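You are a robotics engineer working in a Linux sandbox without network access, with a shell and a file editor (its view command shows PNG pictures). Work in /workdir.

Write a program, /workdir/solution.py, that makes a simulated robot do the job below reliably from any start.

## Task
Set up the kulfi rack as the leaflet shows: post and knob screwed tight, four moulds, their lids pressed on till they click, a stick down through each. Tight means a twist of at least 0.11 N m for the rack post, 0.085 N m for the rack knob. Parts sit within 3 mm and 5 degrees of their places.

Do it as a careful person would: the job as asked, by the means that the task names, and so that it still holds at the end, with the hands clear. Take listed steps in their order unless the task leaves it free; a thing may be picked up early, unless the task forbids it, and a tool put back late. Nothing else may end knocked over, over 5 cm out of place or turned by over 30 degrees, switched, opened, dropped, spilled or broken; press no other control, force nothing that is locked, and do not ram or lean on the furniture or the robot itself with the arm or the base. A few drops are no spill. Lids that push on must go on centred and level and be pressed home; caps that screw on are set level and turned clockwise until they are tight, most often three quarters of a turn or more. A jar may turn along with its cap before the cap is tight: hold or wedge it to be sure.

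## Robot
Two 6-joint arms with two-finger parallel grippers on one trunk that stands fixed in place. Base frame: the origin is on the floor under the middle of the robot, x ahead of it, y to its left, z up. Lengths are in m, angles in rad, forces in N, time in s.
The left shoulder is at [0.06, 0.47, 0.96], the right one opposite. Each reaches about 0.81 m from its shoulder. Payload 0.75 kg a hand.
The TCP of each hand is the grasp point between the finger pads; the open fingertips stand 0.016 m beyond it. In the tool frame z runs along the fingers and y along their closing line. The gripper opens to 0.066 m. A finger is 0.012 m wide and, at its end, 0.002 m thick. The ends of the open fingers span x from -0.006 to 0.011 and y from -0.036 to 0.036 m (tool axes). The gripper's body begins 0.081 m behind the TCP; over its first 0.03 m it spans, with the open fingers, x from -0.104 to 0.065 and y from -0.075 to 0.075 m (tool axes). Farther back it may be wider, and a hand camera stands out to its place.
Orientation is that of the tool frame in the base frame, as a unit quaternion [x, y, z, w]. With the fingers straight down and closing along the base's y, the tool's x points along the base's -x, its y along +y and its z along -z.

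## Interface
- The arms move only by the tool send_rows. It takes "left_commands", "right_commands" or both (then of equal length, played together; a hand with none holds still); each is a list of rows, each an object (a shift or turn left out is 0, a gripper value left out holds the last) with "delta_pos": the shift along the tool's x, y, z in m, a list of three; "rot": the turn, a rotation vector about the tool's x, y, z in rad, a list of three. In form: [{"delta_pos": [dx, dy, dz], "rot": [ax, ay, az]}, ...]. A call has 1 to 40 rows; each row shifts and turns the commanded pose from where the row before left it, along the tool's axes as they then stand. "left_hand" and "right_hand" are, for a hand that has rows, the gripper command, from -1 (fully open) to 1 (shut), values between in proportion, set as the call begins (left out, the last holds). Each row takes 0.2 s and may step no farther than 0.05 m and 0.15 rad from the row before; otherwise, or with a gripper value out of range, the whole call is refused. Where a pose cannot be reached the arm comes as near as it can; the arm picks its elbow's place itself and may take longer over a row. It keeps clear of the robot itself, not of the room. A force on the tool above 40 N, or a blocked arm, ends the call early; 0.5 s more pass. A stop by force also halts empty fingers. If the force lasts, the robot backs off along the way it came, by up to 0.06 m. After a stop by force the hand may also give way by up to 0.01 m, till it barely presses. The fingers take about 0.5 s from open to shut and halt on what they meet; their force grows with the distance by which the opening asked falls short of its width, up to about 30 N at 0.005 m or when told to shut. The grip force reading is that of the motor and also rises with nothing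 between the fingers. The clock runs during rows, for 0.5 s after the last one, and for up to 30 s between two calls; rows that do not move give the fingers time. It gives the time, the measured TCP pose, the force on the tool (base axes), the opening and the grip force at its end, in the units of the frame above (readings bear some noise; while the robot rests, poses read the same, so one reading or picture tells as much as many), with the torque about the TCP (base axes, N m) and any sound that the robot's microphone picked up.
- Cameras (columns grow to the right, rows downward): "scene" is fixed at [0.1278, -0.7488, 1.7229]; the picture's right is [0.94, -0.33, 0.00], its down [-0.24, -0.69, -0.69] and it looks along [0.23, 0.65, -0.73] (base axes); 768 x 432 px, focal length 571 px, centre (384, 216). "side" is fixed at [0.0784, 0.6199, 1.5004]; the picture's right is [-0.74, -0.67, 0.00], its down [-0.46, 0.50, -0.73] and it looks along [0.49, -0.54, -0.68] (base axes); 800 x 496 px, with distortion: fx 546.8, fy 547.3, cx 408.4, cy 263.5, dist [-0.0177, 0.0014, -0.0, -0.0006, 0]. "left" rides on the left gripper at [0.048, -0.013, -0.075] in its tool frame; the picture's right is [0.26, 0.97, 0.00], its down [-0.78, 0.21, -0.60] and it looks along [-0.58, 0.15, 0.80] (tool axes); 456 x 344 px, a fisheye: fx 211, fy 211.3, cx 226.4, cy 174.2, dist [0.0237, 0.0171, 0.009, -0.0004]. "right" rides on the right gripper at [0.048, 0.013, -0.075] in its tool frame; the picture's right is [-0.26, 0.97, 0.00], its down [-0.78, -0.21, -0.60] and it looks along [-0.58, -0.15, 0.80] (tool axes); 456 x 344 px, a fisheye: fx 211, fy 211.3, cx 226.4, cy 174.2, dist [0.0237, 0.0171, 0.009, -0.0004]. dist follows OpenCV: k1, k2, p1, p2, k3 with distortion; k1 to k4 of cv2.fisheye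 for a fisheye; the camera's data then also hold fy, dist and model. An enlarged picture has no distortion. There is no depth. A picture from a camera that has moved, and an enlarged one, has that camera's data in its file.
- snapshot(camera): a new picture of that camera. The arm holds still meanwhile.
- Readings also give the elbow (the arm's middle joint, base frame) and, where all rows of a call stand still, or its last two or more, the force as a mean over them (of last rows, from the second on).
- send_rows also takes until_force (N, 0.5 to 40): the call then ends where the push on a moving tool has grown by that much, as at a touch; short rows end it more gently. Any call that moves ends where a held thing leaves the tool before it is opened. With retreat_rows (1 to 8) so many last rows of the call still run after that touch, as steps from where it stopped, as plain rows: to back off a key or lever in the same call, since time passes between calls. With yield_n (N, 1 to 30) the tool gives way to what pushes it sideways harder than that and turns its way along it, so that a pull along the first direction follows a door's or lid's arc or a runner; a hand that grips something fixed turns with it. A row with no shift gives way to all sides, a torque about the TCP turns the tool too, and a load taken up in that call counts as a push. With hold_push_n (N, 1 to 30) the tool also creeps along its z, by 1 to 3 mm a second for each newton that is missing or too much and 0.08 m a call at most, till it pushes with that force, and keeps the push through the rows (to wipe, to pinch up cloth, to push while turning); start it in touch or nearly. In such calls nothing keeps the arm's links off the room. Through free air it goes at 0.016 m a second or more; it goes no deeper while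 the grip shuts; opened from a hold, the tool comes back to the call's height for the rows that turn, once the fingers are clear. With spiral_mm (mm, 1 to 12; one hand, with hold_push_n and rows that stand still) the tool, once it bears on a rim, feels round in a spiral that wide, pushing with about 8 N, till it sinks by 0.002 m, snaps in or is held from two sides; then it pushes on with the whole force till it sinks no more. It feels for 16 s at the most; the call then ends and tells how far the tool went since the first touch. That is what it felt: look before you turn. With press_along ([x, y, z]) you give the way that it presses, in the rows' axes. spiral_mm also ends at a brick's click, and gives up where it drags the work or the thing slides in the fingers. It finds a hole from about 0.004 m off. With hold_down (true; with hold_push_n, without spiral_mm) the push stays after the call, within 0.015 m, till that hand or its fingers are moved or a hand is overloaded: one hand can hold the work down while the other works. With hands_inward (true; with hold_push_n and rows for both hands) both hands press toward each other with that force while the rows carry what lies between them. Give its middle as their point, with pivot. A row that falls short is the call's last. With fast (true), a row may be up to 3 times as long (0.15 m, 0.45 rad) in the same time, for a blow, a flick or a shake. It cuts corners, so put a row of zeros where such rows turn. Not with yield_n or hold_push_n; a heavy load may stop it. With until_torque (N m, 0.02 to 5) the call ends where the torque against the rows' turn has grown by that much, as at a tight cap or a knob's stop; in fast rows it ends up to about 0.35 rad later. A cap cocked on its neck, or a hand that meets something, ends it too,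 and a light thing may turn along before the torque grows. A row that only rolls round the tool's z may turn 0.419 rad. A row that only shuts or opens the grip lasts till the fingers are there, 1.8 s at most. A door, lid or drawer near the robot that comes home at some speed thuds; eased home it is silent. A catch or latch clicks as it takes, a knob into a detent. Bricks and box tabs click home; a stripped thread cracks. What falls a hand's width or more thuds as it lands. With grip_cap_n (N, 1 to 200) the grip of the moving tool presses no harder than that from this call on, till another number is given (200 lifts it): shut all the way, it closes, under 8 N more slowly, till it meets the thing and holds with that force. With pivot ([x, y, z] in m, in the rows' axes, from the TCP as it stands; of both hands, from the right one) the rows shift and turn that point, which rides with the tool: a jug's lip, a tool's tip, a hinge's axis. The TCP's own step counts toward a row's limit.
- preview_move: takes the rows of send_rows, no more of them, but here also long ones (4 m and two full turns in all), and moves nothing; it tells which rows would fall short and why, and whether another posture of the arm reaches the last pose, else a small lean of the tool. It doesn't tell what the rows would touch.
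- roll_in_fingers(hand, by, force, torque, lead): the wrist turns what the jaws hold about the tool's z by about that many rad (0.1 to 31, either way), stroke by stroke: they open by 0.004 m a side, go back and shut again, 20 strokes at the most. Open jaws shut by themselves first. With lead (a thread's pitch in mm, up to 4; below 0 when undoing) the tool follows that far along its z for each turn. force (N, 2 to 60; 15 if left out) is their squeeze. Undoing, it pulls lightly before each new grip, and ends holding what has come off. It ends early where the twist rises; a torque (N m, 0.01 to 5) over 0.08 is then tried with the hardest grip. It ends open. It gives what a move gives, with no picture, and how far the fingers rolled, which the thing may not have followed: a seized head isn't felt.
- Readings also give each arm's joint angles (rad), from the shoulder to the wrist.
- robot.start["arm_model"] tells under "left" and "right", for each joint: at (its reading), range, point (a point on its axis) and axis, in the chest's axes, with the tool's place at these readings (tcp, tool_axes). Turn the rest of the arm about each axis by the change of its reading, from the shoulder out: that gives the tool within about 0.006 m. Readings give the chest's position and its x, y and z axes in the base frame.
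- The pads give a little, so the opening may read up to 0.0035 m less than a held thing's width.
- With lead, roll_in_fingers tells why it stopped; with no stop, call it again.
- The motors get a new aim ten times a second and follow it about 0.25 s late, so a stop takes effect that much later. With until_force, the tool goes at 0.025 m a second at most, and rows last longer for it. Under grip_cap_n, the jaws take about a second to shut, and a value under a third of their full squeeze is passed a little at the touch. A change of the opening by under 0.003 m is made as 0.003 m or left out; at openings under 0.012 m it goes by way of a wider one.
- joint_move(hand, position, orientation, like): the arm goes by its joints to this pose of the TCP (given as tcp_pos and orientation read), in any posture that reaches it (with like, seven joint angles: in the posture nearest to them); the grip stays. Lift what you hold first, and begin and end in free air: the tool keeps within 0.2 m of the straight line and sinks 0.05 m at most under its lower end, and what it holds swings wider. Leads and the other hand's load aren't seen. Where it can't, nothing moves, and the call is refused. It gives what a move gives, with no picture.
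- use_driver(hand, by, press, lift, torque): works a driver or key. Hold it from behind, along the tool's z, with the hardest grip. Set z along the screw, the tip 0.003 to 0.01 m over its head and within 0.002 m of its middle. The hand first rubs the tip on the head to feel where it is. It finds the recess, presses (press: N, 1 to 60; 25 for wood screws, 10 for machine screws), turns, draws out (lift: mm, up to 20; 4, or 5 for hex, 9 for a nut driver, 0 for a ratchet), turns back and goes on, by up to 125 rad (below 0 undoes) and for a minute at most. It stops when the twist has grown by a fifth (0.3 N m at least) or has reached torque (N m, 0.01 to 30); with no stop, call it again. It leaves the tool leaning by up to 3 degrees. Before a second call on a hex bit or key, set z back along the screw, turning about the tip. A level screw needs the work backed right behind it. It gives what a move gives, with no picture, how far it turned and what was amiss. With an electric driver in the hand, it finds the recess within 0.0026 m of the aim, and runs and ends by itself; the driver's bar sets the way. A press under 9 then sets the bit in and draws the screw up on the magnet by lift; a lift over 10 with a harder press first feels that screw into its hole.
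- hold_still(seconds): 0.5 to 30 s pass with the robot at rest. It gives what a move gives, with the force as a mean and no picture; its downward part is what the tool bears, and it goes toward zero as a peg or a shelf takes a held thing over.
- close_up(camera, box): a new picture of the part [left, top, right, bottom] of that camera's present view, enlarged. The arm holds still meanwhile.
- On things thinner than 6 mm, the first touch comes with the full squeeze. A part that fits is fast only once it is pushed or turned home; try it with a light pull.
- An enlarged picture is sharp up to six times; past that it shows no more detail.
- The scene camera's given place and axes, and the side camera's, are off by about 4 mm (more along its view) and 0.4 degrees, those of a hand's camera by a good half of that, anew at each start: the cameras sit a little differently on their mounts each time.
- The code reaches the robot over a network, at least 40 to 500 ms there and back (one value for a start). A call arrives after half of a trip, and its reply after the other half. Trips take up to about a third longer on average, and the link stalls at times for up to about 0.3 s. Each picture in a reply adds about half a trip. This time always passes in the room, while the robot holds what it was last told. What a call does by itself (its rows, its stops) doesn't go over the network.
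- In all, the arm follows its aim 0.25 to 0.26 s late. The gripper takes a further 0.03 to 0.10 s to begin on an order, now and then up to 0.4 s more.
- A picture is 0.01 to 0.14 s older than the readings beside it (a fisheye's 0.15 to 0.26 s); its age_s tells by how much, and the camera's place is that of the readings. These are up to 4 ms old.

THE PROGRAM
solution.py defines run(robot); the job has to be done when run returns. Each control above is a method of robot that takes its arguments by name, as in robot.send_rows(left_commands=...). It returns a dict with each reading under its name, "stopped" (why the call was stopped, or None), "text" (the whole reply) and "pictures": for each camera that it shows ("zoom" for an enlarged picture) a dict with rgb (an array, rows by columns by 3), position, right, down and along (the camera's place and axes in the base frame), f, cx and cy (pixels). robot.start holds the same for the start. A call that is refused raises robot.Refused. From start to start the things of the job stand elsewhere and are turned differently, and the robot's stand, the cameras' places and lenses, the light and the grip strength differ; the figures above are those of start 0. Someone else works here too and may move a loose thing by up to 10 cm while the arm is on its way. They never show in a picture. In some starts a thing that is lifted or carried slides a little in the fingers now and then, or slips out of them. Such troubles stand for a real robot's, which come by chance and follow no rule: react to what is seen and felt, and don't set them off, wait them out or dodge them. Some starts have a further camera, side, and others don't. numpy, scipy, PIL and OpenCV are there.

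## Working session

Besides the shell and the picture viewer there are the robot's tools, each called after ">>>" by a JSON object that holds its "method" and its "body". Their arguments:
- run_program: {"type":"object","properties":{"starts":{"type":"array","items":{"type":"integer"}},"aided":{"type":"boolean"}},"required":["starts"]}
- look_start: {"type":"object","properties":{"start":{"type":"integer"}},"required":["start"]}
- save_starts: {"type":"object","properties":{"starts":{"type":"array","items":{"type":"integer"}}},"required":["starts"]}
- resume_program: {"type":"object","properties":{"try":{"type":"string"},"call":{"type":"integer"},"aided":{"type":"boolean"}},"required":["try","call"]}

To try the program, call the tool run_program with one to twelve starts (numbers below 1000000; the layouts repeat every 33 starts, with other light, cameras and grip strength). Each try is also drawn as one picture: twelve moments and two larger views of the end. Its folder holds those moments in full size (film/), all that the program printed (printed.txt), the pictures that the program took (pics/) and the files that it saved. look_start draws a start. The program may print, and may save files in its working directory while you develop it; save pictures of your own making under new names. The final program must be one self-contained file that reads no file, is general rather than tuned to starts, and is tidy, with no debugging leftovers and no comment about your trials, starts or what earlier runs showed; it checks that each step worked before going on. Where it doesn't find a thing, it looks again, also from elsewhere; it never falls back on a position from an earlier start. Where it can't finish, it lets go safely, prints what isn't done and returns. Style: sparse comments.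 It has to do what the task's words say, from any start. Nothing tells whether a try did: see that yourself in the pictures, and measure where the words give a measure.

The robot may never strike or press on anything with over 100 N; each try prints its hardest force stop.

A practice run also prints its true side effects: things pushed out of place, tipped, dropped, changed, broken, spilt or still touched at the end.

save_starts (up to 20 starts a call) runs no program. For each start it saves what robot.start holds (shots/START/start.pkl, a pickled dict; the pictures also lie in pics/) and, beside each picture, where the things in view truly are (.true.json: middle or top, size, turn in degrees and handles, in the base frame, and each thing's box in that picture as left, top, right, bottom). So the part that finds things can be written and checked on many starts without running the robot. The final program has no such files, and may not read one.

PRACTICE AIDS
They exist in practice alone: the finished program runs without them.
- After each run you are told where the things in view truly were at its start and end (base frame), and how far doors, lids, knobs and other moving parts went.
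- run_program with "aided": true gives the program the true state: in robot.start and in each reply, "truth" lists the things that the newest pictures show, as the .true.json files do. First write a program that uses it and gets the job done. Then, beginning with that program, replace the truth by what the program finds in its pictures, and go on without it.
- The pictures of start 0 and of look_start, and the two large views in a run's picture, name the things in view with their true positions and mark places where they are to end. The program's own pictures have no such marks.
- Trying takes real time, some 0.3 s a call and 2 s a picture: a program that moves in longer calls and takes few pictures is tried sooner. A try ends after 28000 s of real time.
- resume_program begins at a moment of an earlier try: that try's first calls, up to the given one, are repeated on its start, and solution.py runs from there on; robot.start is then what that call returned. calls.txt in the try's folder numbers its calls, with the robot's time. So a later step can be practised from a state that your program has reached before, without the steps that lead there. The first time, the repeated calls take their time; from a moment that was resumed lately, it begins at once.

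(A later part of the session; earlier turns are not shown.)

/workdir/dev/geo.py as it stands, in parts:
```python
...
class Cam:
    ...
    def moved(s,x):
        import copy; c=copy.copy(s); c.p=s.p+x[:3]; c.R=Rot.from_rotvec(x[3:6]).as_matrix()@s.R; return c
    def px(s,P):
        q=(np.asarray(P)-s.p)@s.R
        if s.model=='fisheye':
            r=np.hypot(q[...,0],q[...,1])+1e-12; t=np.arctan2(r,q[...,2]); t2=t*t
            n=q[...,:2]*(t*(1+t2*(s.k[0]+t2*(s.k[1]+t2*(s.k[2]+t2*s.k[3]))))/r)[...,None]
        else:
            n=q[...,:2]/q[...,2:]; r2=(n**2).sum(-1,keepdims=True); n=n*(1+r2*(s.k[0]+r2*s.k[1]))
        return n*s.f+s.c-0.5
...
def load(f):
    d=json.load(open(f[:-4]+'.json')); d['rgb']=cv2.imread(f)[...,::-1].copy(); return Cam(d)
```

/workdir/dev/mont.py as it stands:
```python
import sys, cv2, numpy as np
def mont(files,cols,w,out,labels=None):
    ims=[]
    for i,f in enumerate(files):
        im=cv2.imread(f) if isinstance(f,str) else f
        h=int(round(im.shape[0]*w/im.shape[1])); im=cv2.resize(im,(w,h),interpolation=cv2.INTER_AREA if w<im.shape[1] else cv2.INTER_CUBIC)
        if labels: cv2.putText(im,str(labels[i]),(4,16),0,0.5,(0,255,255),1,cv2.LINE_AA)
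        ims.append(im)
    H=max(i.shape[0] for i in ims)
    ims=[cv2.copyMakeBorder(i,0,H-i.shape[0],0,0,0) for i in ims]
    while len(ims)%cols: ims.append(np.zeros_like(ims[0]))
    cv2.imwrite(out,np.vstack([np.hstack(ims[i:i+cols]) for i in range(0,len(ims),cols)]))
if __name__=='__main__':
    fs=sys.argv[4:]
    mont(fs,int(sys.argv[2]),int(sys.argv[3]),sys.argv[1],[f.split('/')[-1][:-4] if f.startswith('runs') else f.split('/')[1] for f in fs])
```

```bash
cd /workdir; cat >> dev/geo.py <<'E'
def basis(a):
    a=np.asarray(a,float); a=a/np.linalg.norm(a); u=np.cross(a,[0,1,0.1] if abs(a[1])<.9 else [1,0,0]); u/=np.linalg.norm(u); return a,u,np.cross(a,u)
def circ(C,a,r,n=48):
    a,u,v=basis(a); t=np.linspace(0,2*np.pi,n,endpoint=False)[:,None]; return np.asarray(C)+r*(np.cos(t)*u+np.sin(t)*v)
def line(a,b,n=12):
    t=np.linspace(0,1,n)[:,None]; return np.asarray(a)*(1-t)+np.asarray(b)*t
def box(C,h,n=10):
    C=np.asarray(C,float); out=[]
    for ax in range(3):
        for i in(-1,1):
            for j in(-1,1):
                e=np.zeros(3); e[(ax+1)%3]=i; e[(ax+2)%3]=j; d=np.zeros(3); d[ax]=1
                out.append(line(C+(e-d)*h,C+(e+d)*h,n))
    return np.vstack(out)
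def show(cam,pts,k=1,crop=None):
    im=cv2.resize(cam.rgb[...,::-1],None,fx=k,fy=k,interpolation=cv2.INTER_CUBIC)
    for u in (cam.px(np.vstack(pts))+.5)*k-.5:
        if np.abs(u).max()<1e4: cv2.circle(im,(int(u[0]*16),int(u[1]*16)),12,(255,255,0),-1,cv2.LINE_AA,4)
    if crop: im=im[crop[1]*k:crop[3]*k,crop[0]*k:crop[2]*k]
    return im
E
cat > dev/t2.py <<'E'
import sys; sys.path.insert(0,'dev')
from geo import *
from mont import mont
xs=np.array([-0.0051,0.0101,0.0066,-0.0022,-0.0046,0.0021]); xc=np.array([-0.003,-0.004,0.0038,0.0036,-0.0027,-0.0047])
X=np.array([1.,0,0]);Z=np.array([0,0,1.])
pts=[]
for i in range(4):
    c=np.array([.486,.13+.075*i,.775])
    for t,r in[(-.0485,.008),(.0345,.021),(.0345,.026),(.0365,.026),(.0365,.0225),(.0485,.0225)]: pts.append(circ(c+t*X,X,r,30))
c=np.array([.354,.18,0])
for z,r in[(.851,.003),(.843,.003),(.843,.011),(.815,.011),(.772,.006)]: pts.append(circ(c+z*Z,Z,r,20))
pts.append(box(c+.757*Z,np.array([.016,.016,.015])))
c=np.array([.32,.293,0])
for z,r in[(.772,.018),(.756,.018)]: pts.append(circ(c+z*Z,Z,r,30))
for c in [(.36,-.067),(.525,-.241),(.57,-.376)]:
    c=np.r_[c,0]
    for z,r in[(.764,.007),(.756,.007),(.756,.025),(.742,.025)]: pts.append(circ(c+z*Z,Z,r,30))
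for i in(-1,1):
    for j in(-1,1): pts.append(circ([.519+.038*i,-.02+.038*j,.8385],Z,.0215,30))
pts.append(box([.579,-.2525,.762],np.array([.015,.07,.02])))
d='runs/004_start0/pics/'
a=show(load(d+'007_zoom.png').moved(xs),pts,2,(420,0,780,260))
b=show(load(d+'008_zoom.png').moved(xs),pts,2,(220,40,470,470))
c=show(load(d+'006_zoom.png').moved(xs),pts,2,(300,0,680,290))
e=show(load(d+'011_zoom.png').moved(xc),pts,2,(230,90,530,430))
im=np.zeros((1100,1900,3),np.uint8)
im[:a.shape[0],:a.shape[1]]=a; im[520:520+c.shape[0],:c.shape[1]]=c; im[:b.shape[0],770:770+b.shape[1]]=b; im[:e.shape[0],1290:1290+e.shape[1]]=e
cv2.imwrite('out/m1.png',im)
E
python3 dev/t2.py
```

```text
(no output)
```

View /workdir/out/m1.png

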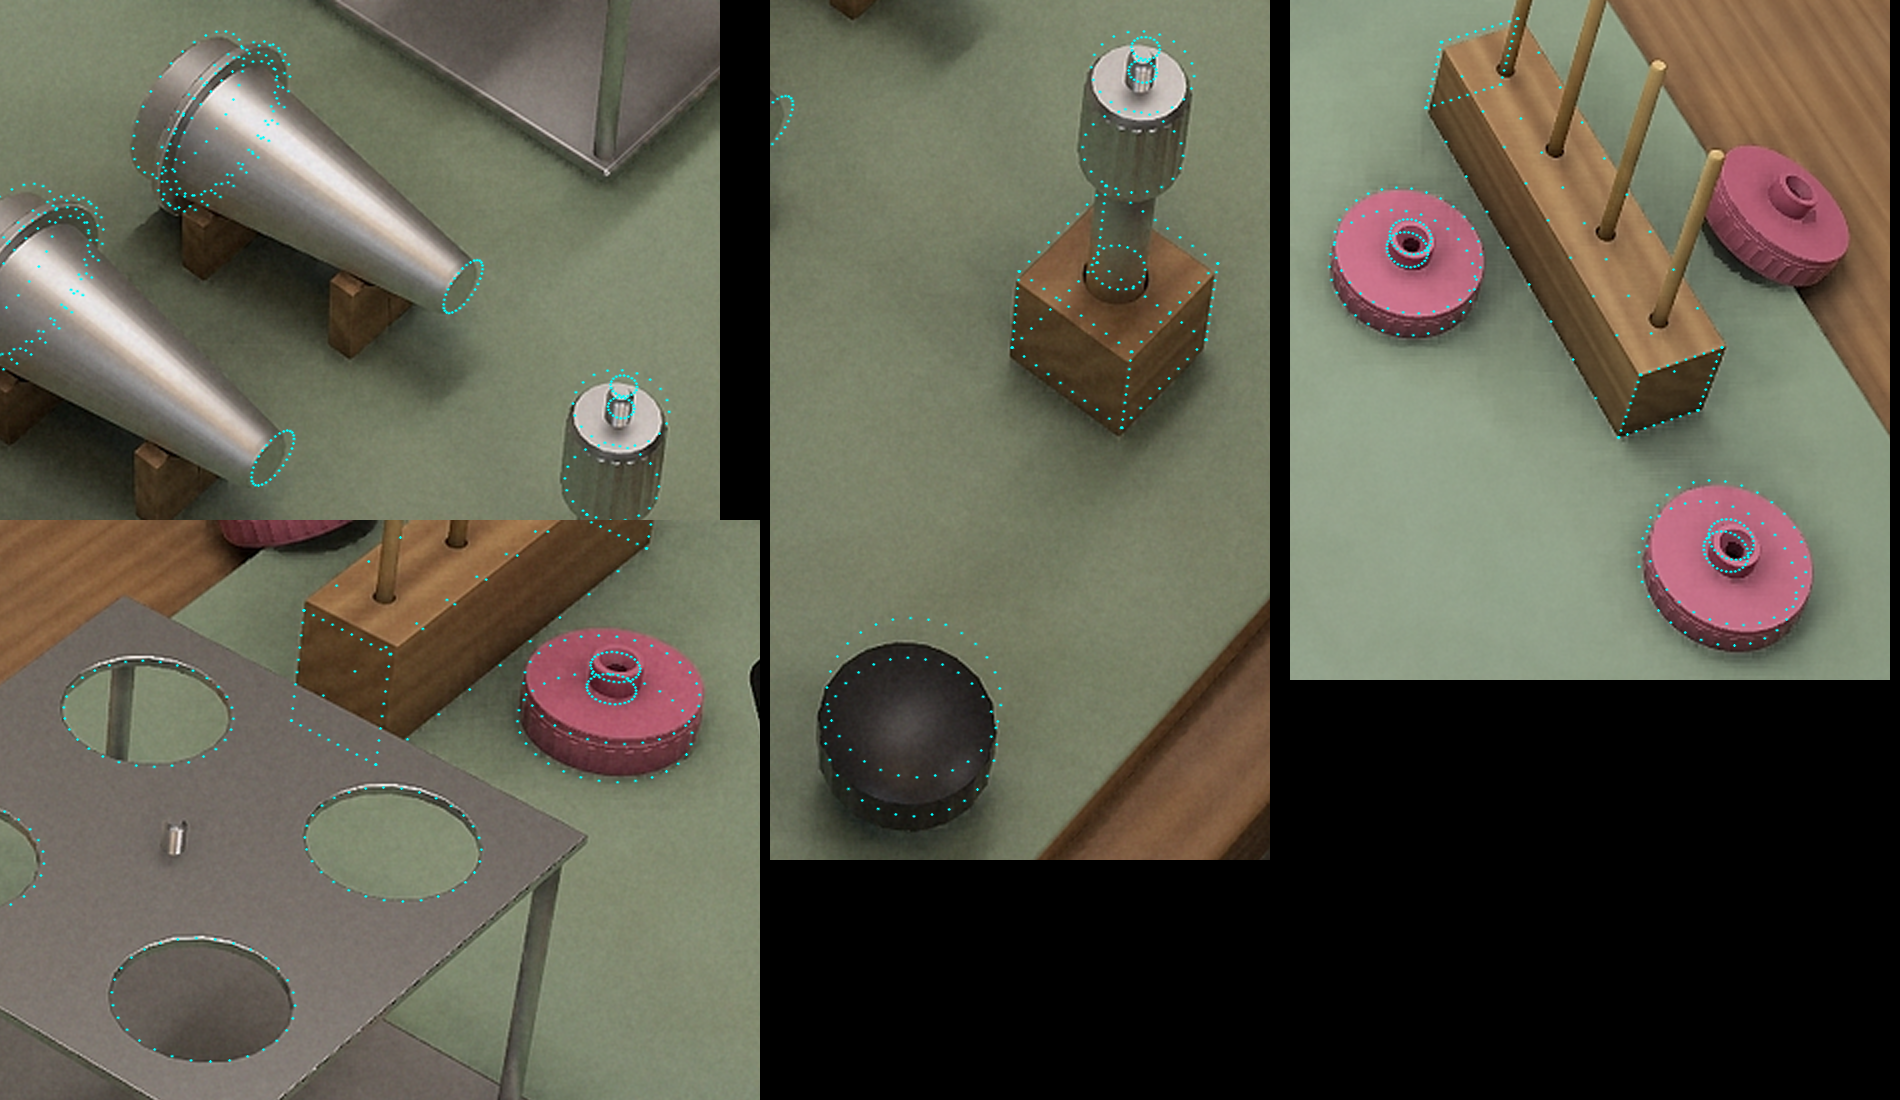

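```bash
cd /workdir
cat > dev/core0.py <<'E'
import numpy as np, pickle
from scipy.spatial.transform import Rotation as Rot
X,Y,Z=np.eye(3)
def unit(v): v=np.asarray(v,float); return v/np.linalg.norm(v)
def rot(v): return Rot.from_rotvec(v).as_matrix()
def rotvec(R): return Rot.from_matrix(R).as_rotvec()
def hand(az,tilt,roll=0.):
    return rot(Z*np.radians(az))@rot(-Y*np.radians(tilt))@np.diag([-1.,1,-1])@rot(Z*np.radians(roll))
LOG=open('log.txt','w'); REC=[]
def log(*a):
    print(*[np.round(x,4).tolist() if isinstance(x,np.ndarray) else x for x in a],file=LOG,flush=True)
class Arm:
    def __init__(s,robot,name):
        s.robot,s.name=robot,name; s.S=np.array([.06,.47 if name=='left' else -.47,.96]); s.take(robot.start); s.cp,s.cR=s.p.copy(),s.R.copy()
    def take(s,r):
        s.r=r; s.p=np.array(r[s.name+'_tcp_pos']); s.R=Rot.from_quat(r[s.name+'_orientation']).as_matrix(); s.q=np.array(r[s.name+'_joint angles'])
        s.F=np.array(r[s.name+'_force']); s.op=r[s.name+'_opening']; s.gf=r[s.name+'_grasp_force']; s.T=np.array(r[s.name+'_wrist_torque'])
    def ik(s,p,R):
        d=p-.1997*R[:,2]-s.S; a=np.arctan2(d[1],d[0]); r=np.hypot(d[0],d[1]); D=np.linalg.norm(d)
        if D>.600: return None
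        b=np.arccos((D*D-.3059**2-.09)/(2*.3059*.3)); up=np.arctan2(r,d[2])-np.arctan2(.3*np.sin(b),.3059+.3*np.cos(b))
        F=rot(Z*a)@rot(Y*(up+b-np.pi/2)); M=F.T@np.c_[R[:,2],R[:,1],-R[:,0]]
        q=np.array([a,up-.196,b+.196,np.arctan2(M[1,0],-M[2,0]),np.arccos(np.clip(M[0,0],-1,1)),np.arctan2(M[0,1],M[0,2])])
        return q if q[1]<1.2 and q[2]<3 and q[4]<2.15 and abs(q[3])<3 and abs(q[5])<3 else None
    def go(s,p,R=None,step=.03,turn=.12,still=0,grip=None,**kw):
        p=np.array(p,float); R=s.cR if R is None else R
        rv=rotvec(s.cR.T@R); n=max(1,int(np.ceil(max(np.linalg.norm(p-s.cp)/step,np.linalg.norm(rv)/turn))))
        rows=[]
        for i in range(n):
            rows.append({'delta_pos':((s.cR@rot(rv*i/n)).T@(p-s.cp)/n).tolist(),'rot':(rv/n).tolist()})
            if s.ik(s.cp+(p-s.cp)*(i+1)/n,s.cR@rot(rv*(i+1)/n)) is None: log('IK!',i,n)
        if grip is not None: kw[s.name+'_hand']=grip
        r=s.robot.send_rows(**{s.name+'_commands':rows+[{}]*still},**kw); s.take(r); s.cp,s.cR=p,R
        log(s.name,'go',p,'t',r['time_s'],'err',((s.p-p)*1000).round(1),np.degrees(rotvec(s.R@R.T)).round(1),'F',s.F,'T',s.T,'op',s.op,s.gf,'q',s.q,r['stopped'],s.extra(r))
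        if r['stopped'] or np.linalg.norm(s.p-p)>.025: s.cp,s.cR=s.p.copy(),s.R.copy()
        return r
    def extra(s,r):
        return [l for l in r['text'].split('\n') if not l.startswith(('left_','right_','chest','time_s','left joints','right joints'))]
    def open(s,w,**kw):
        return s.go(s.cp,grip=float(np.clip(1-2*w/.066,-1,1)),**kw)
    def snap(s,box=None,cam=None):
        cam=cam or s.name
        r=s.robot.close_up(camera=cam,box=box) if box else s.robot.snapshot(camera=cam)
        pic=list(r['pictures'].values())[0]
        REC.append(dict(pic=pic,cam=cam,zoom=box,arm=s.name,p=s.p,R=s.R,q=s.q,op=s.op,F=s.F,T=s.T,cp=s.cp,cR=s.cR,truth=r.get('truth')))
        log('pic',len(REC)-1,cam,box); return pic
    def watch(s,cam,P,size):
        c=s.robot.start['pictures'][cam]; d=np.asarray(P)-c['position']; z=d@c['along']
        u=c['cx']+c['f']*(d@c['right'])/z; v=c['cy']+c['f']*(d@c['down'])/z; h=c['f']*size/z; H,W=c['rgb'].shape[:2]
        return s.snap([int(max(0,u-h)),int(max(0,v-h)),int(min(W,u+h)),int(min(H,v+h))],cam)
def run(robot):
    try: main(robot,Arm(robot,'left'),Arm(robot,'right'))
    finally: pickle.dump(dict(rec=REC,start=robot.start),open('rec.pkl','wb'))
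def truth(robot,name): return [np.array(t['centre']) for t in robot.start['truth'] if t['name']==name]
E
cat > dev/e1.py <<'E'
def main(robot,L,R):
    rack=truth(robot,'kulfi rack')[0]; rng=np.random.default_rng(1)
    park={'left':np.array([.3,.42,1.1]),'right':np.array([.3,-.5,1.1])}
    for A in(L,R): A.go(park[A.name],hand(0,0))
    for A in(L,R):
        sg=1 if A is L else -1; n=0
        while n<16:
            p=rack+[rng.uniform(-.2,.0),sg*rng.uniform(-.03,.25),0]; p[2]=rng.uniform(.93,1.02)
            az=np.degrees(np.arctan2(*(p-A.S)[1::-1]))+rng.uniform(-50,50); H=hand(az,rng.uniform(-5,50))
            rv=rotvec(A.cR.T@H); qs=[A.ik(A.cp+(p-A.cp)*t,A.cR@rot(rv*t)) for t in np.linspace(.1,1,10)]
            if any(q is None or q[4]<.4 for q in qs): continue
            A.go(p,H); A.snap(); n+=1
        A.go([.33,sg*.2,1.0],hand(0,0))
        for w in(.066,.045,.02,0.):
            A.open(w); A.snap(); A.snap([100,40,380,320])
        A.open(.066); A.go(park[A.name],hand(0,0))
E
cat dev/core0.py dev/e1.py > solution.py
```

```text
(no output)
```

>>> {"method": "run_program", "body": {"starts": [0,5,12], "aided": true}}

```text
start 0: the program ran to its end; ended at 115 s after 96 calls; force stops 0; side effects: none; picture: runs/006_start0/film.png
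truly, at the start (base frame, m): kulfi mould middle [0.486, 0.13, 0.775], turned -90.0 degrees; bamboo stick middle [0.579, -0.2, 0.809], turned -90.0 degrees; kulfi mould middle [0.486, 0.205, 0.775], turned -90.0 degrees; bamboo stick middle [0.579, -0.235, 0.809], turned -90.0 degrees; kulfi mould middle [0.486, 0.28, 0.775], turned -90.0 degrees; bamboo stick middle [0.579, -0.27, 0.809], turned -90.0 degrees; kulfi mould middle [0.486, 0.355, 0.775], turned -90.0 degrees; bamboo stick middle [0.579, -0.305, 0.809], turned -90.0 degrees; rack post middle [0.354, 0.18, 0.796], turned -90.0 degrees; rack knob middle [0.32, 0.293, 0.757], turned 126.0 degrees; mould lid middle [0.36, -0.067, 0.753], turned -95.0 degrees; mould lid middle [0.525, -0.241, 0.753], turned 152.0 degrees; mould lid middle [0.57, -0.376, 0.753], turned -75.0 degrees; mould lid middle [0.656, -0.266, 0.751], turned -172.0 degrees; kulfi rack middle [0.519, -0.02, 0.794], turned -90.0 degrees; green parts board middle [0.469, -0.02, 0.756], turned -90.0 degrees
truly, at the end (base frame, m): kulfi mould middle [0.486, 0.13, 0.775], turned -90.0 degrees; bamboo stick middle [0.579, -0.2, 0.809], turned -90.0 degrees; kulfi mould middle [0.486, 0.205, 0.775], turned -90.0 degrees; bamboo stick middle [0.579, -0.235, 0.809], turned -90.0 degrees; kulfi mould middle [0.486, 0.28, 0.775], turned -90.0 degrees; bamboo stick middle [0.579, -0.27, 0.809], turned -90.0 degrees; kulfi mould middle [0.486, 0.355, 0.775], turned -90.0 degrees; bamboo stick middle [0.579, -0.305, 0.809], turned -90.0 degrees; rack post middle [0.354, 0.18, 0.796], turned -90.0 degrees; rack knob middle [0.32, 0.293, 0.757], turned 126.0 degrees; mould lid middle [0.36, -0.067, 0.753], turned -95.0 degrees; mould lid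 middle [0.525, -0.241, 0.753], turned 152.0 degrees; mould lid middle [0.57, -0.376, 0.753], turned -75.0 degrees; mould lid middle [0.656, -0.266, 0.751], turned -172.0 degrees

start 5: the program ran to its end; ended at 124 s after 96 calls; force stops 0; side effects: none; picture: runs/006_start5/film.png
truly, at the start (base frame, m): kulfi mould middle [0.386, 0.13, 0.775], turned -90.0 degrees; bamboo stick middle [0.479, -0.2, 0.809], turned -90.0 degrees; kulfi mould middle [0.386, 0.205, 0.775], turned -90.0 degrees; bamboo stick middle [0.479, -0.235, 0.809], turned -90.0 degrees; kulfi mould middle [0.386, 0.28, 0.775], turned -90.0 degrees; bamboo stick middle [0.479, -0.27, 0.809], turned -90.0 degrees; kulfi mould middle [0.386, 0.355, 0.775], turned -90.0 degrees; bamboo stick middle [0.479, -0.305, 0.809], turned -90.0 degrees; rack post middle [0.254, 0.18, 0.796], turned -90.0 degrees; rack knob middle [0.285, 0.099, 0.757], turned -107.0 degrees; mould lid middle [0.546, -0.276, 0.753], turned -77.0 degrees; mould lid middle [0.242, -0.346, 0.753], turned -35.0 degrees; mould lid middle [0.406, -0.215, 0.753], turned -81.0 degrees; mould lid middle [0.556, -0.071, 0.751], turned -75.0 degrees; kulfi rack middle [0.419, -0.02, 0.794], turned -90.0 degrees; green parts board middle [0.369, -0.02, 0.756], turned -90.0 degrees
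truly, at the end (base frame, m): kulfi mould middle [0.386, 0.13, 0.775], turned -90.0 degrees; bamboo stick middle [0.479, -0.2, 0.809], turned -90.0 degrees; kulfi mould middle [0.386, 0.205, 0.775], turned -90.0 degrees; bamboo stick middle [0.479, -0.235, 0.809], turned -90.0 degrees; kulfi mould middle [0.386, 0.28, 0.775], turned -90.0 degrees; bamboo stick middle [0.479, -0.27, 0.809], turned -90.0 degrees; kulfi mould middle [0.386, 0.355, 0.775], turned -90.0 degrees; bamboo stick middle [0.479, -0.305, 0.809], turned -90.0 degrees; rack post middle [0.254, 0.18, 0.796], turned -90.0 degrees; rack knob middle [0.285, 0.099, 0.757], turned -107.0 degrees; mould lid middle [0.546, -0.276, 0.753], turned -77.0 degrees; mould lid middle [0.242, -0.346, 0.753], turned -35.0 degrees; mould lid middle [0.406, -0.215, 0.753], turned -81.0 degrees; mould lid middle [0.556, -0.071, 0.751], turned -75.0 degrees; stock pot lid middle [0.704, -0.55, 0.944], turned -78.0 degrees

start 12: the program ran to its end; ended at 135 s after 96 calls; force stops 0; side effects: none; picture: runs/006_start12/film.png
truly, at the start (base frame, m): kulfi mould middle [0.436, 0.03, 0.775], turned -90.0 degrees; bamboo stick middle [0.529, -0.3, 0.809], turned -90.0 degrees; kulfi mould middle [0.436, 0.105, 0.775], turned -90.0 degrees; bamboo stick middle [0.529, -0.335, 0.809], turned -90.0 degrees; kulfi mould middle [0.436, 0.18, 0.775], turned -90.0 degrees; bamboo stick middle [0.529, -0.37, 0.809], turned -90.0 degrees; kulfi mould middle [0.436, 0.255, 0.775], turned -90.0 degrees; bamboo stick middle [0.529, -0.405, 0.809], turned -90.0 degrees; rack post middle [0.304, 0.08, 0.796], turned -90.0 degrees; rack knob middle [0.28, 0.262, 0.757], turned 83.0 degrees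; mould lid middle [0.43, -0.46, 0.753], turned 113.0 degrees; mould lid middle [0.394, -0.365, 0.753], turned 91.0 degrees; mould lid middle [0.593, -0.113, 0.753], turned 70.0 degrees; mould lid middle [0.581, -0.324, 0.753], turned 62.0 degrees; kulfi rack middle [0.469, -0.12, 0.794], turned -90.0 degrees; green parts board middle [0.419, -0.12, 0.756], turned -90.0 degrees
truly, at the end (base frame, m): kulfi mould middle [0.436, 0.03, 0.775], turned -90.0 degrees; bamboo stick middle [0.529, -0.3, 0.809], turned -90.0 degrees; kulfi mould middle [0.436, 0.105, 0.775], turned -90.0 degrees; bamboo stick middle [0.529, -0.335, 0.809], turned -90.0 degrees; kulfi mould middle [0.436, 0.18, 0.775], turned -90.0 degrees; bamboo stick middle [0.529, -0.37, 0.809], turned -90.0 degrees; kulfi mould middle [0.436, 0.255, 0.775], turned -90.0 degrees; bamboo stick middle [0.529, -0.405, 0.809], turned -90.0 degrees; rack post middle [0.304, 0.08, 0.796], turned -90.0 degrees; rack knob middle [0.28, 0.262, 0.757], turned 83.0 degrees; mould lid middle [0.43, -0.46, 0.753], turned 113.0 degrees; mould lid middle [0.394, -0.365, 0.753], turned 91.0 degrees; mould lid middle [0.593, -0.113, 0.753], turned 70.0 degrees; mould lid middle [0.581, -0.324, 0.753], turned 62.0 degrees
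```

```bash
cd /workdir; ls runs/006_start0; cut -c1-230 runs/006_start0/log.txt | grep -v '^pic' | sed -n '1,8p;19,28p'; cat > dev/t3.py <<'E'
import sys,pickle; sys.path.insert(0,'dev')
from geo import *
from mont import mont
D=pickle.load(open('runs/006_start0/rec.pkl','rb'))
B=np.array([.469,-.02,0]);Z=np.array([0,0,1.])
pts=[box(B+[0,0,.736],np.array([.18,.43,.006]),60),box(B+[.05,0,.79],np.array([.072,.072,.048]))]
for i in(-1,1):
    for j in(-1,1): pts.append(circ([.519+.038*i,-.02+.038*j,.8385],Z,.0215,20))
ims=[show(Cam(D['rec'][i]['pic']),pts) for i in(0,3,6,9,25,28,31,34)]+[D['rec'][i]['pic']['rgb'][...,::-1] for i in (17,19,21,23)]
mont(ims,4,456,'out/m1.png')
E
python3 dev/t3.py
```

```text
calls.txt
film
film.png
log.txt
pics
printed.txt
rec.pkl
solution.py
left go [0.3, 0.42, 1.1] t 2.9 err [2.4, 0.4, -2.2] [-0.3, 0.3, -0.2] F [7.8, -2.0, 2.7] T [0.02, -0.31, 0.04] op 0.066 0.2 q [0.195, -0.36, 0.0, 1.81, 0.009, 1.695, 0.192] None []
right go [0.3, -0.5, 1.1] t 5.2 err [2.4, -1.5, -1.5] [-0.2, 0.0, -0.1] F [8.5, -1.9, 5.0] T [0.03, -0.3, 0.03] op 0.066 0.1 q [-0.126, -0.37, 0.0, 1.817, -0.003, 1.696, -0.126] None []
left go [0.4214, 0.2161, 0.943] t 8.1 err [-3.1, 2.2, 0.8] [-0.2, 0.6, 0.0] F [-8.0, 6.7, -0.7] T [0.17, 0.3, 0.02] op 0.066 0.2 q [0.679, 0.232, 0.0, 1.674, -0.166, 1.107, 0.915] None []
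left go [0.4037, 0.1818, 0.9668] t 10.6 err [-0.3, 2.3, 2.1] [-0.4, -0.2, 0.6] F [-10.7, 8.6, -3.2] T [-0.15, -0.31, 0.04] op 0.066 0.0 q [0.691, 0.361, 0.0, 1.381, 0.009, 1.452, 0.086] None []
left go [0.4697, 0.1007, 0.9597] t 12.8 err [-1.4, 2.1, 1.8] [-0.1, 0.4, -0.1] F [-10.8, 11.6, -2.3] T [0.14, 0.19, 0.02] op 0.066 0.1 q [0.768, 0.586, 0.0, 1.051, -0.099, 1.335, 0.548] None []
left go [0.4691, 0.0285, 0.9737] t 15.1 err [-1.1, 1.5, 1.0] [-0.2, 0.7, -0.1] F [-7.5, 14.6, -2.3] T [-0.15, 0.0, -0.16] op 0.066 0.1 q [1.035, 0.606, 0.0, 1.175, -0.822, 1.047, 1.365] None []
left go [0.4222, -0.0176, 0.9861] t 17.3 err [-1.0, -0.6, 2.8] [-0.3, -0.3, 0.0] F [-9.9, 15.3, -4.3] T [-0.21, -0.24, -0.06] op 0.066 0.0 q [1.021, 0.623, 0.0, 0.967, -0.295, 1.131, 0.642] None []
left go [0.4473, 0.1887, 0.9834] t 19.9 err [0.9, -3.2, -7.6] [0.3, 0.7, -0.2] F [9.8, -6.6, -1.7] T [-0.03, -0.26, 0.11] op 0.066 0.0 q [0.485, 0.115, 0.0, 1.88, 0.646, 0.627, -0.993] None []
left go [0.33, 0.2, 1.0] t 48.8 err [1.8, -1.9, -5.4] [0.3, 0.3, -0.7] F [7.5, -8.9, 0.4] T [-0.2, -0.27, -0.02] op 0.066 0.0 q [0.785, 0.108, 0.0, 1.655, 0.0, 1.388, 0.771] None []
left go [0.33, 0.2, 1.0] t 49.7 err [1.5, -0.9, -5.1] [0.3, 0.5, -0.6] F [8.0, -8.1, 0.5] T [-0.21, -0.25, -0.04] op 0.066 0.1 q [0.784, 0.106, 0.0, 1.656, 0.0, 1.389, 0.773] None []
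left go [0.33, 0.2, 1.0] t 51.6 err [1.3, -0.6, -5.1] [0.5, 0.6, -0.5] F [6.7, -7.3, -0.5] T [-0.14, -0.31, -0.04] op 0.045 0.0 q [0.784, 0.106, 0.0, 1.656, 0.002, 1.391, 0.775] None []
left go [0.33, 0.2, 1.0] t 53.5 err [1.1, -0.5, -5.2] [0.3, 0.7, -0.3] F [7.1, -7.7, -0.6] T [-0.14, -0.2, -0.06] op 0.02 0.1 q [0.782, 0.106, 0.0, 1.658, 0.005, 1.391, 0.775] None []
left go [0.33, 0.2, 1.0] t 55.4 err [1.2, 0.0, -5.0] [0.2, 0.8, -0.2] F [4.6, -5.2, -1.0] T [-0.19, -0.26, 0.0] op 0.0 23.1 q [0.78, 0.105, 0.0, 1.658, 0.007, 1.391, 0.773] None []
left go [0.33, 0.2, 1.0] t 58.0 err [1.2, 0.2, -4.8] [0.2, 0.8, -0.2] F [0.4, -0.5, 0.0] T [0.0, -0.05, 0.02] op 0.066 0.1 q [0.78, 0.105, 0.0, 1.658, 0.007, 1.391, 0.773] None []
left go [0.3, 0.42, 1.1] t 60.5 err [3.1, -0.7, -5.9] [-0.3, 1.3, -0.3] F [1.5, -0.5, -6.2] T [-0.04, -0.33, 0.05] op 0.066 0.1 q [0.199, -0.347, 0.0, 1.813, 0.009, 1.696, 0.194] None []
right go [0.4498, -0.1107, 1.0081] t 64.3 err [-2.2, -6.2, -9.2] [-1.8, 0.3, -0.3] F [-7.8, -8.1, -1.7] T [-0.23, 0.27, 0.09] op 0.066 0.0 q [0.674, 0.201, 0.0, 1.66, 0.281, 0.66, -0.469] None []
right go [0.3874, -0.1422, 0.9477] t 67.1 err [0.0, -4.6, -5.5] [-1.1, -0.0, -0.5] F [-10.7, -9.4, -2.7] T [0.25, -0.18, -0.09] op 0.066 0.1 q [0.735, 0.339, 0.0, 1.511, 0.106, 1.215, -0.941] None []
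right go [0.3704, -0.0105, 0.9532] t 69.2 err [1.1, -7.2, -9.7] [-2.2, -0.2, 0.5] F [-7.8, -9.9, -0.8] T [-0.23, 0.13, 0.14] op 0.066 0.1 q [0.867, 0.412, 0.0, 1.485, 0.393, 0.81, -0.792] None []
```

View /workdir/out/m1.png

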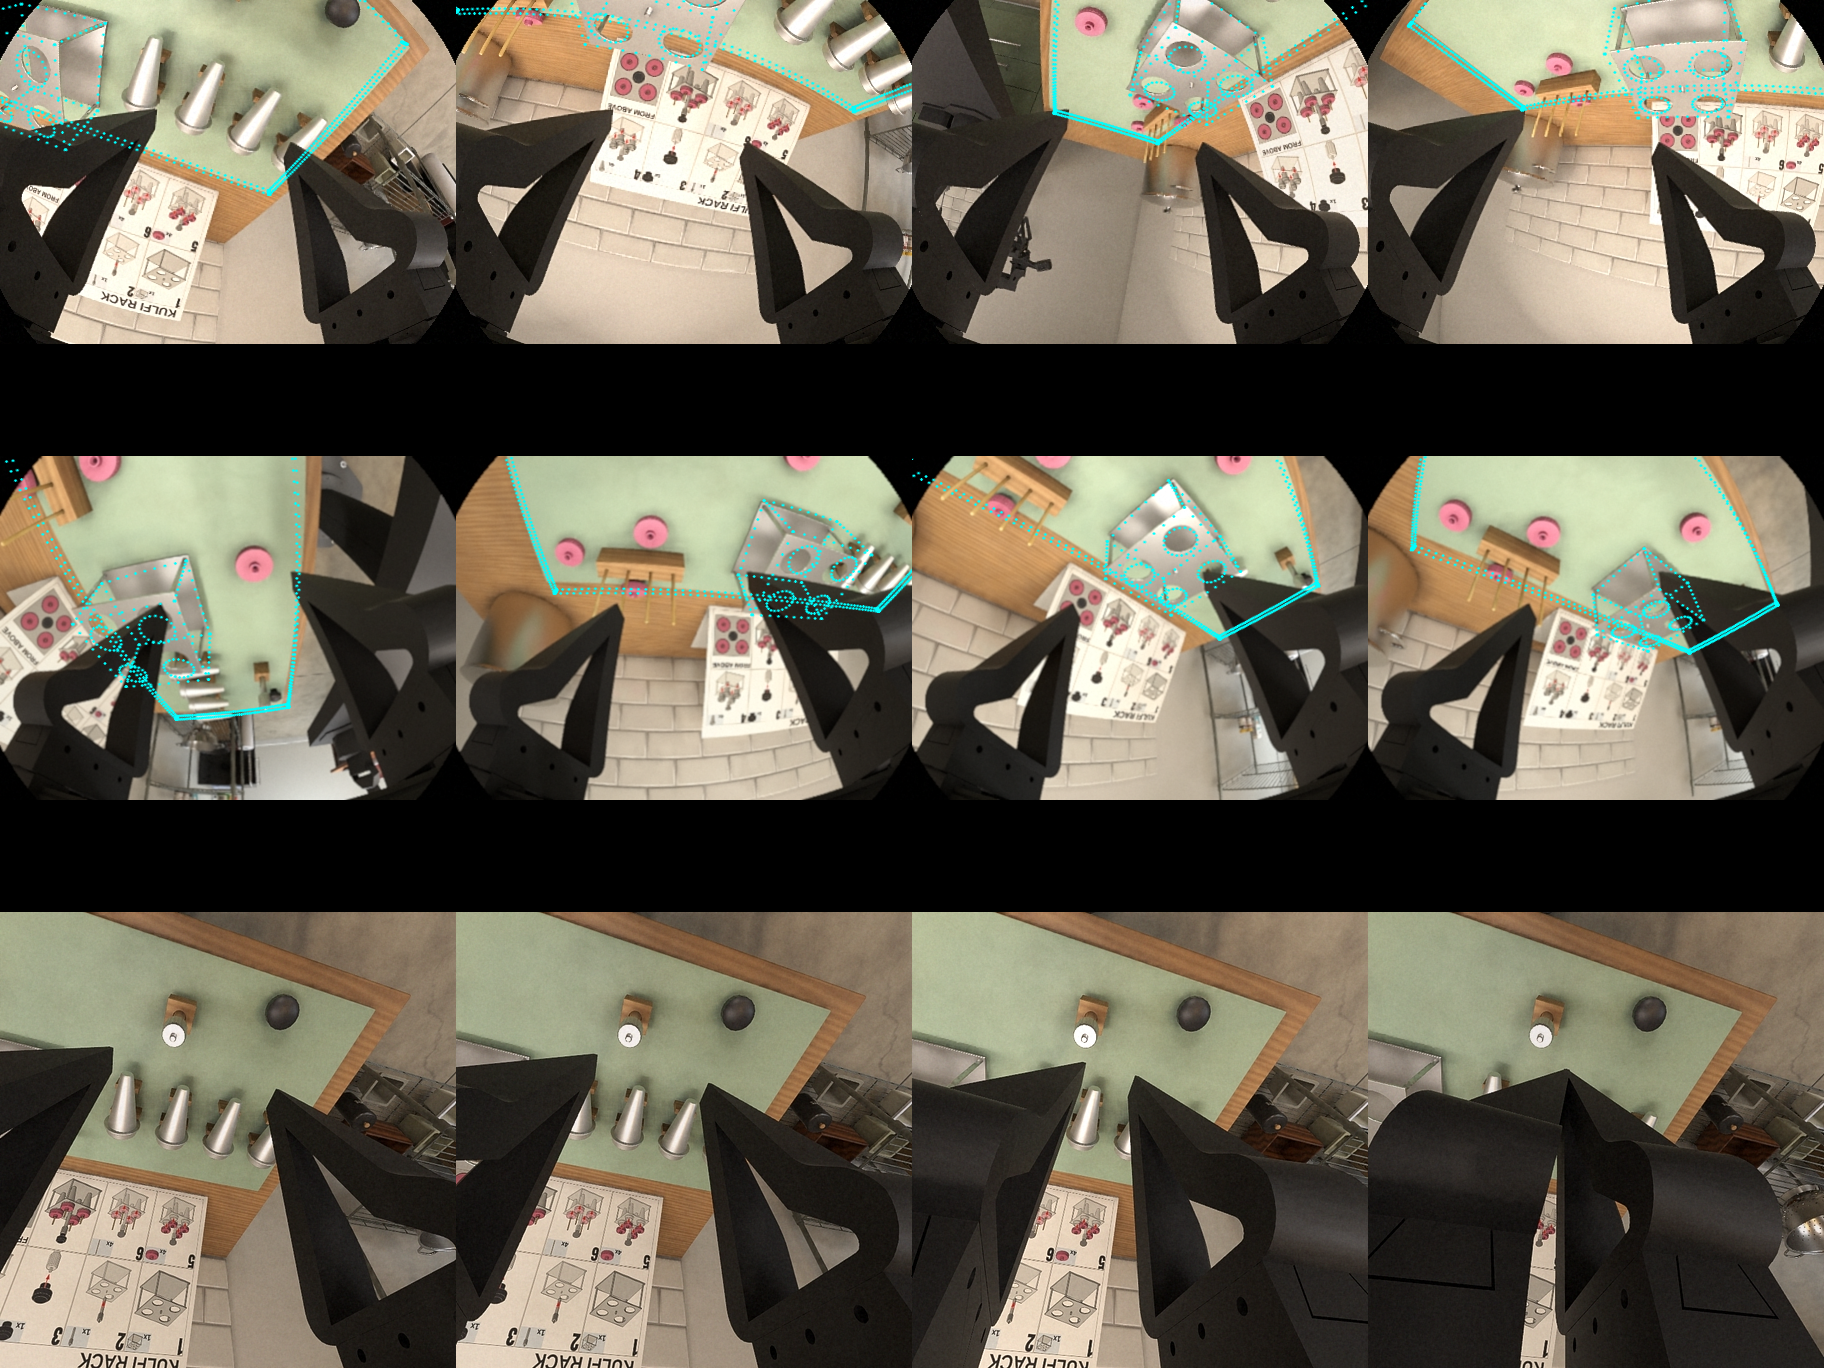

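```bash
cd /workdir; cat > dev/t4.py <<'E'
import sys,pickle; sys.path.insert(0,'dev')
from geo import *
from mont import mont
ims=[]
D=pickle.load(open('runs/006_start0/rec.pkl','rb'))
for i in (16,18,20):
    r=D['rec'][i]; im=r['pic']['rgb'][...,::-1]
    im=(255*(im/255.)**.55).astype(np.uint8)
    im=cv2.resize(im,None,fx=2,fy=2,interpolation=cv2.INTER_CUBIC)[160:]
    c=Cam(r['pic'])
    for z in np.arange(.016,-.07,-.01):
        P=r['p']+np.array([[x,s*r['op']/2,z] for x in np.arange(-.03,.0301,.01) for s in(-1,1)])@r['R'].T
        for u in (c.px(P)+.5)*2-.5: cv2.circle(im,(int(u[0]),int(u[1])-160),2,(0,255,255),-1)
    ims.append(im)
r=D['rec'][40]; im=r['pic']['rgb'][...,::-1]; ims.append(cv2.resize((255*(im/255.)**.55).astype(np.uint8),None,fx=2,fy=2)[160:])
mont(ims,2,912,'out/m1.png')
E
python3 dev/t4.py
```

```text
(no output)
```

View /workdir/out/m1.png

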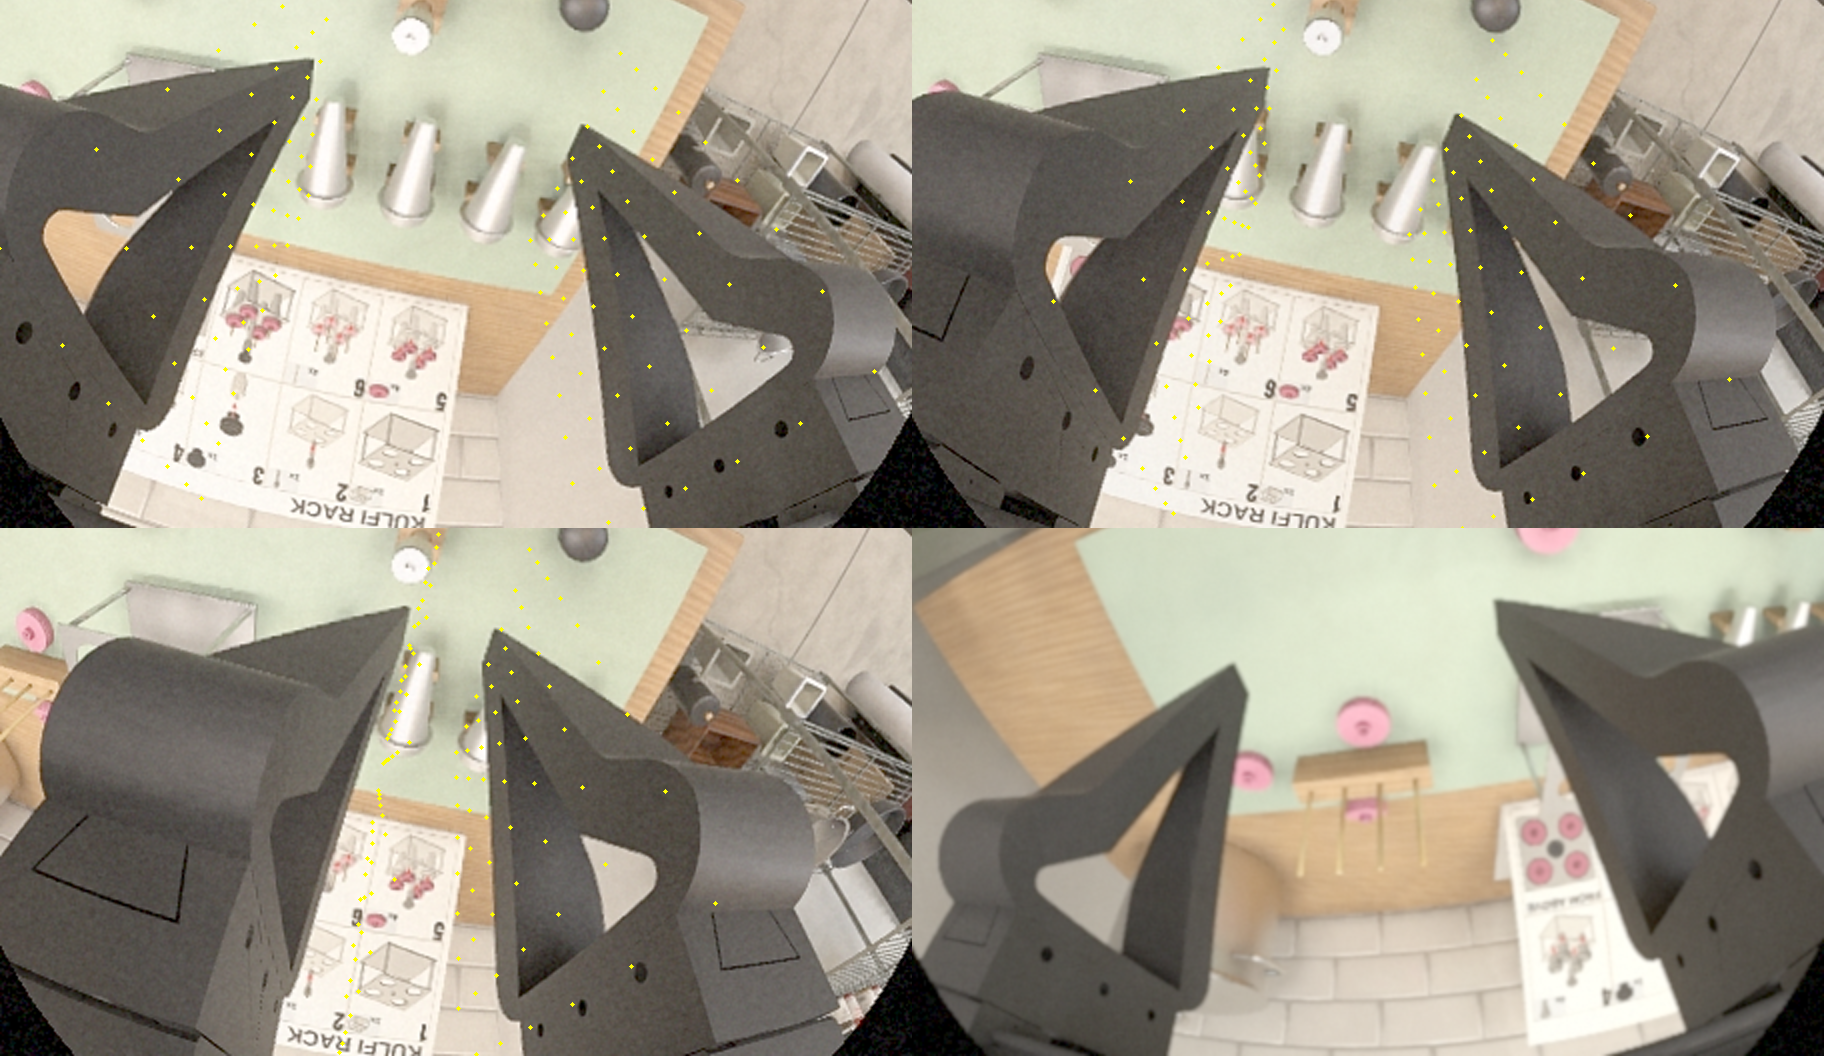

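```bash
cd /workdir; cat > dev/t5.py <<'E'
import sys,pickle; sys.path.insert(0,'dev')
from geo import *
D=pickle.load(open('runs/006_start0/rec.pkl','rb'))
cs=[]
for i in (16,18,20):
    r=D['rec'][i]; c=Cam(r['pic']); c.p=r['R'].T@(c.p-r['p']); c.R=r['R'].T@c.R; cs.append((c,r['op'])); print(c.p,c.R.T.round(3).tolist())
pts={'A':(1,[(582,124),(544,114),(496,101)]),'B':(1,[(570,160),(530,151),(483,140)]),'C':(1,[(612,478),(562,483),(500,485)]),'D':(1,[(714,254),(666,244),(598,228)]),
'E':(1,[(815,378),(767,380),(683,380)]),'F':(1,[(884,370),(849,373),(797,376)]),'G':(1,[(775,258),(735,247),(672,232)]),'win':(1,[(597,190),(556,181),(503,170)]),'win2':(1,[(640,464),(590,468),(520,468)]),
'hump':(1,[(833,320),(782,315),(701,305)]),'hump_o':(1,[(896,325),(863,320),(815,315)]),'hole':(1,[(781,429),(727,436),(641,444)]),
"A'":(-1,[(313,60),(357,68),(410,79)]),"B'":(-1,[(311,100),(356,108),(405,117)]),"win'":(-1,[(273,122),(324,133),(386,146)]),"win2'":(-1,[(148,404),(211,422),(291,442)])}
for k,(s,uv) in pts.items():
    f=lambda P:np.concatenate([c.px(P+[0,s*w/2,0])-(np.array([u[0],u[1]+160])+.5)/2+.5 for (c,w),u in zip(cs,uv)])
    r=least_squares(f,[0,0,0.],x_scale=.01); print(k,(r.x*1000).round(1),np.abs(r.fun).max().round(1))
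E
python3 dev/t5.py
```

```text
[ 0.04767563 -0.0119283  -0.07419198] [[0.256, 0.967, -0.001], [-0.776, 0.205, -0.597], [-0.577, 0.154, 0.803]]
[ 0.04774855 -0.01158572 -0.0740193 ] [[0.257, 0.966, 0.002], [-0.775, 0.207, -0.596], [-0.577, 0.152, 0.803]]
[ 0.04752553 -0.01183416 -0.07450615] [[0.258, 0.966, 0.002], [-0.775, 0.208, -0.597], [-0.577, 0.153, 0.802]]
A [ 9.3 -0.9 17.6] 0.5
B [ 0.6 -1.8 13.2] 0.9
C [-26.    6.4 -54.9] 1.7
D [ 15.7   7.7 -32.3] 0.5
E [ 20.4   7.5 -58.6] 1.2
F [ 22.   23.6 -59.3] 1.2
G [ 21.   15.4 -36.9] 1.0
win [1.7 1.7 0.4] 1.1
win2 [-15.8   6.  -55.1] 0.7
hump [ 26.7   6.3 -54.7] 1.2
hump_o [ 26.9  24.8 -54.8] 1.4
hole [ 13.3   6.5 -61.8] 1.6
A' [ 9.8 -1.9 16.6] 0.3
B' [ 0.1 -0.8 15.5] 1.1
win' [ 3.9 -3.5 -4.4] 0.7
win2' [-17.   -8.8 -54.7] 0.9
```

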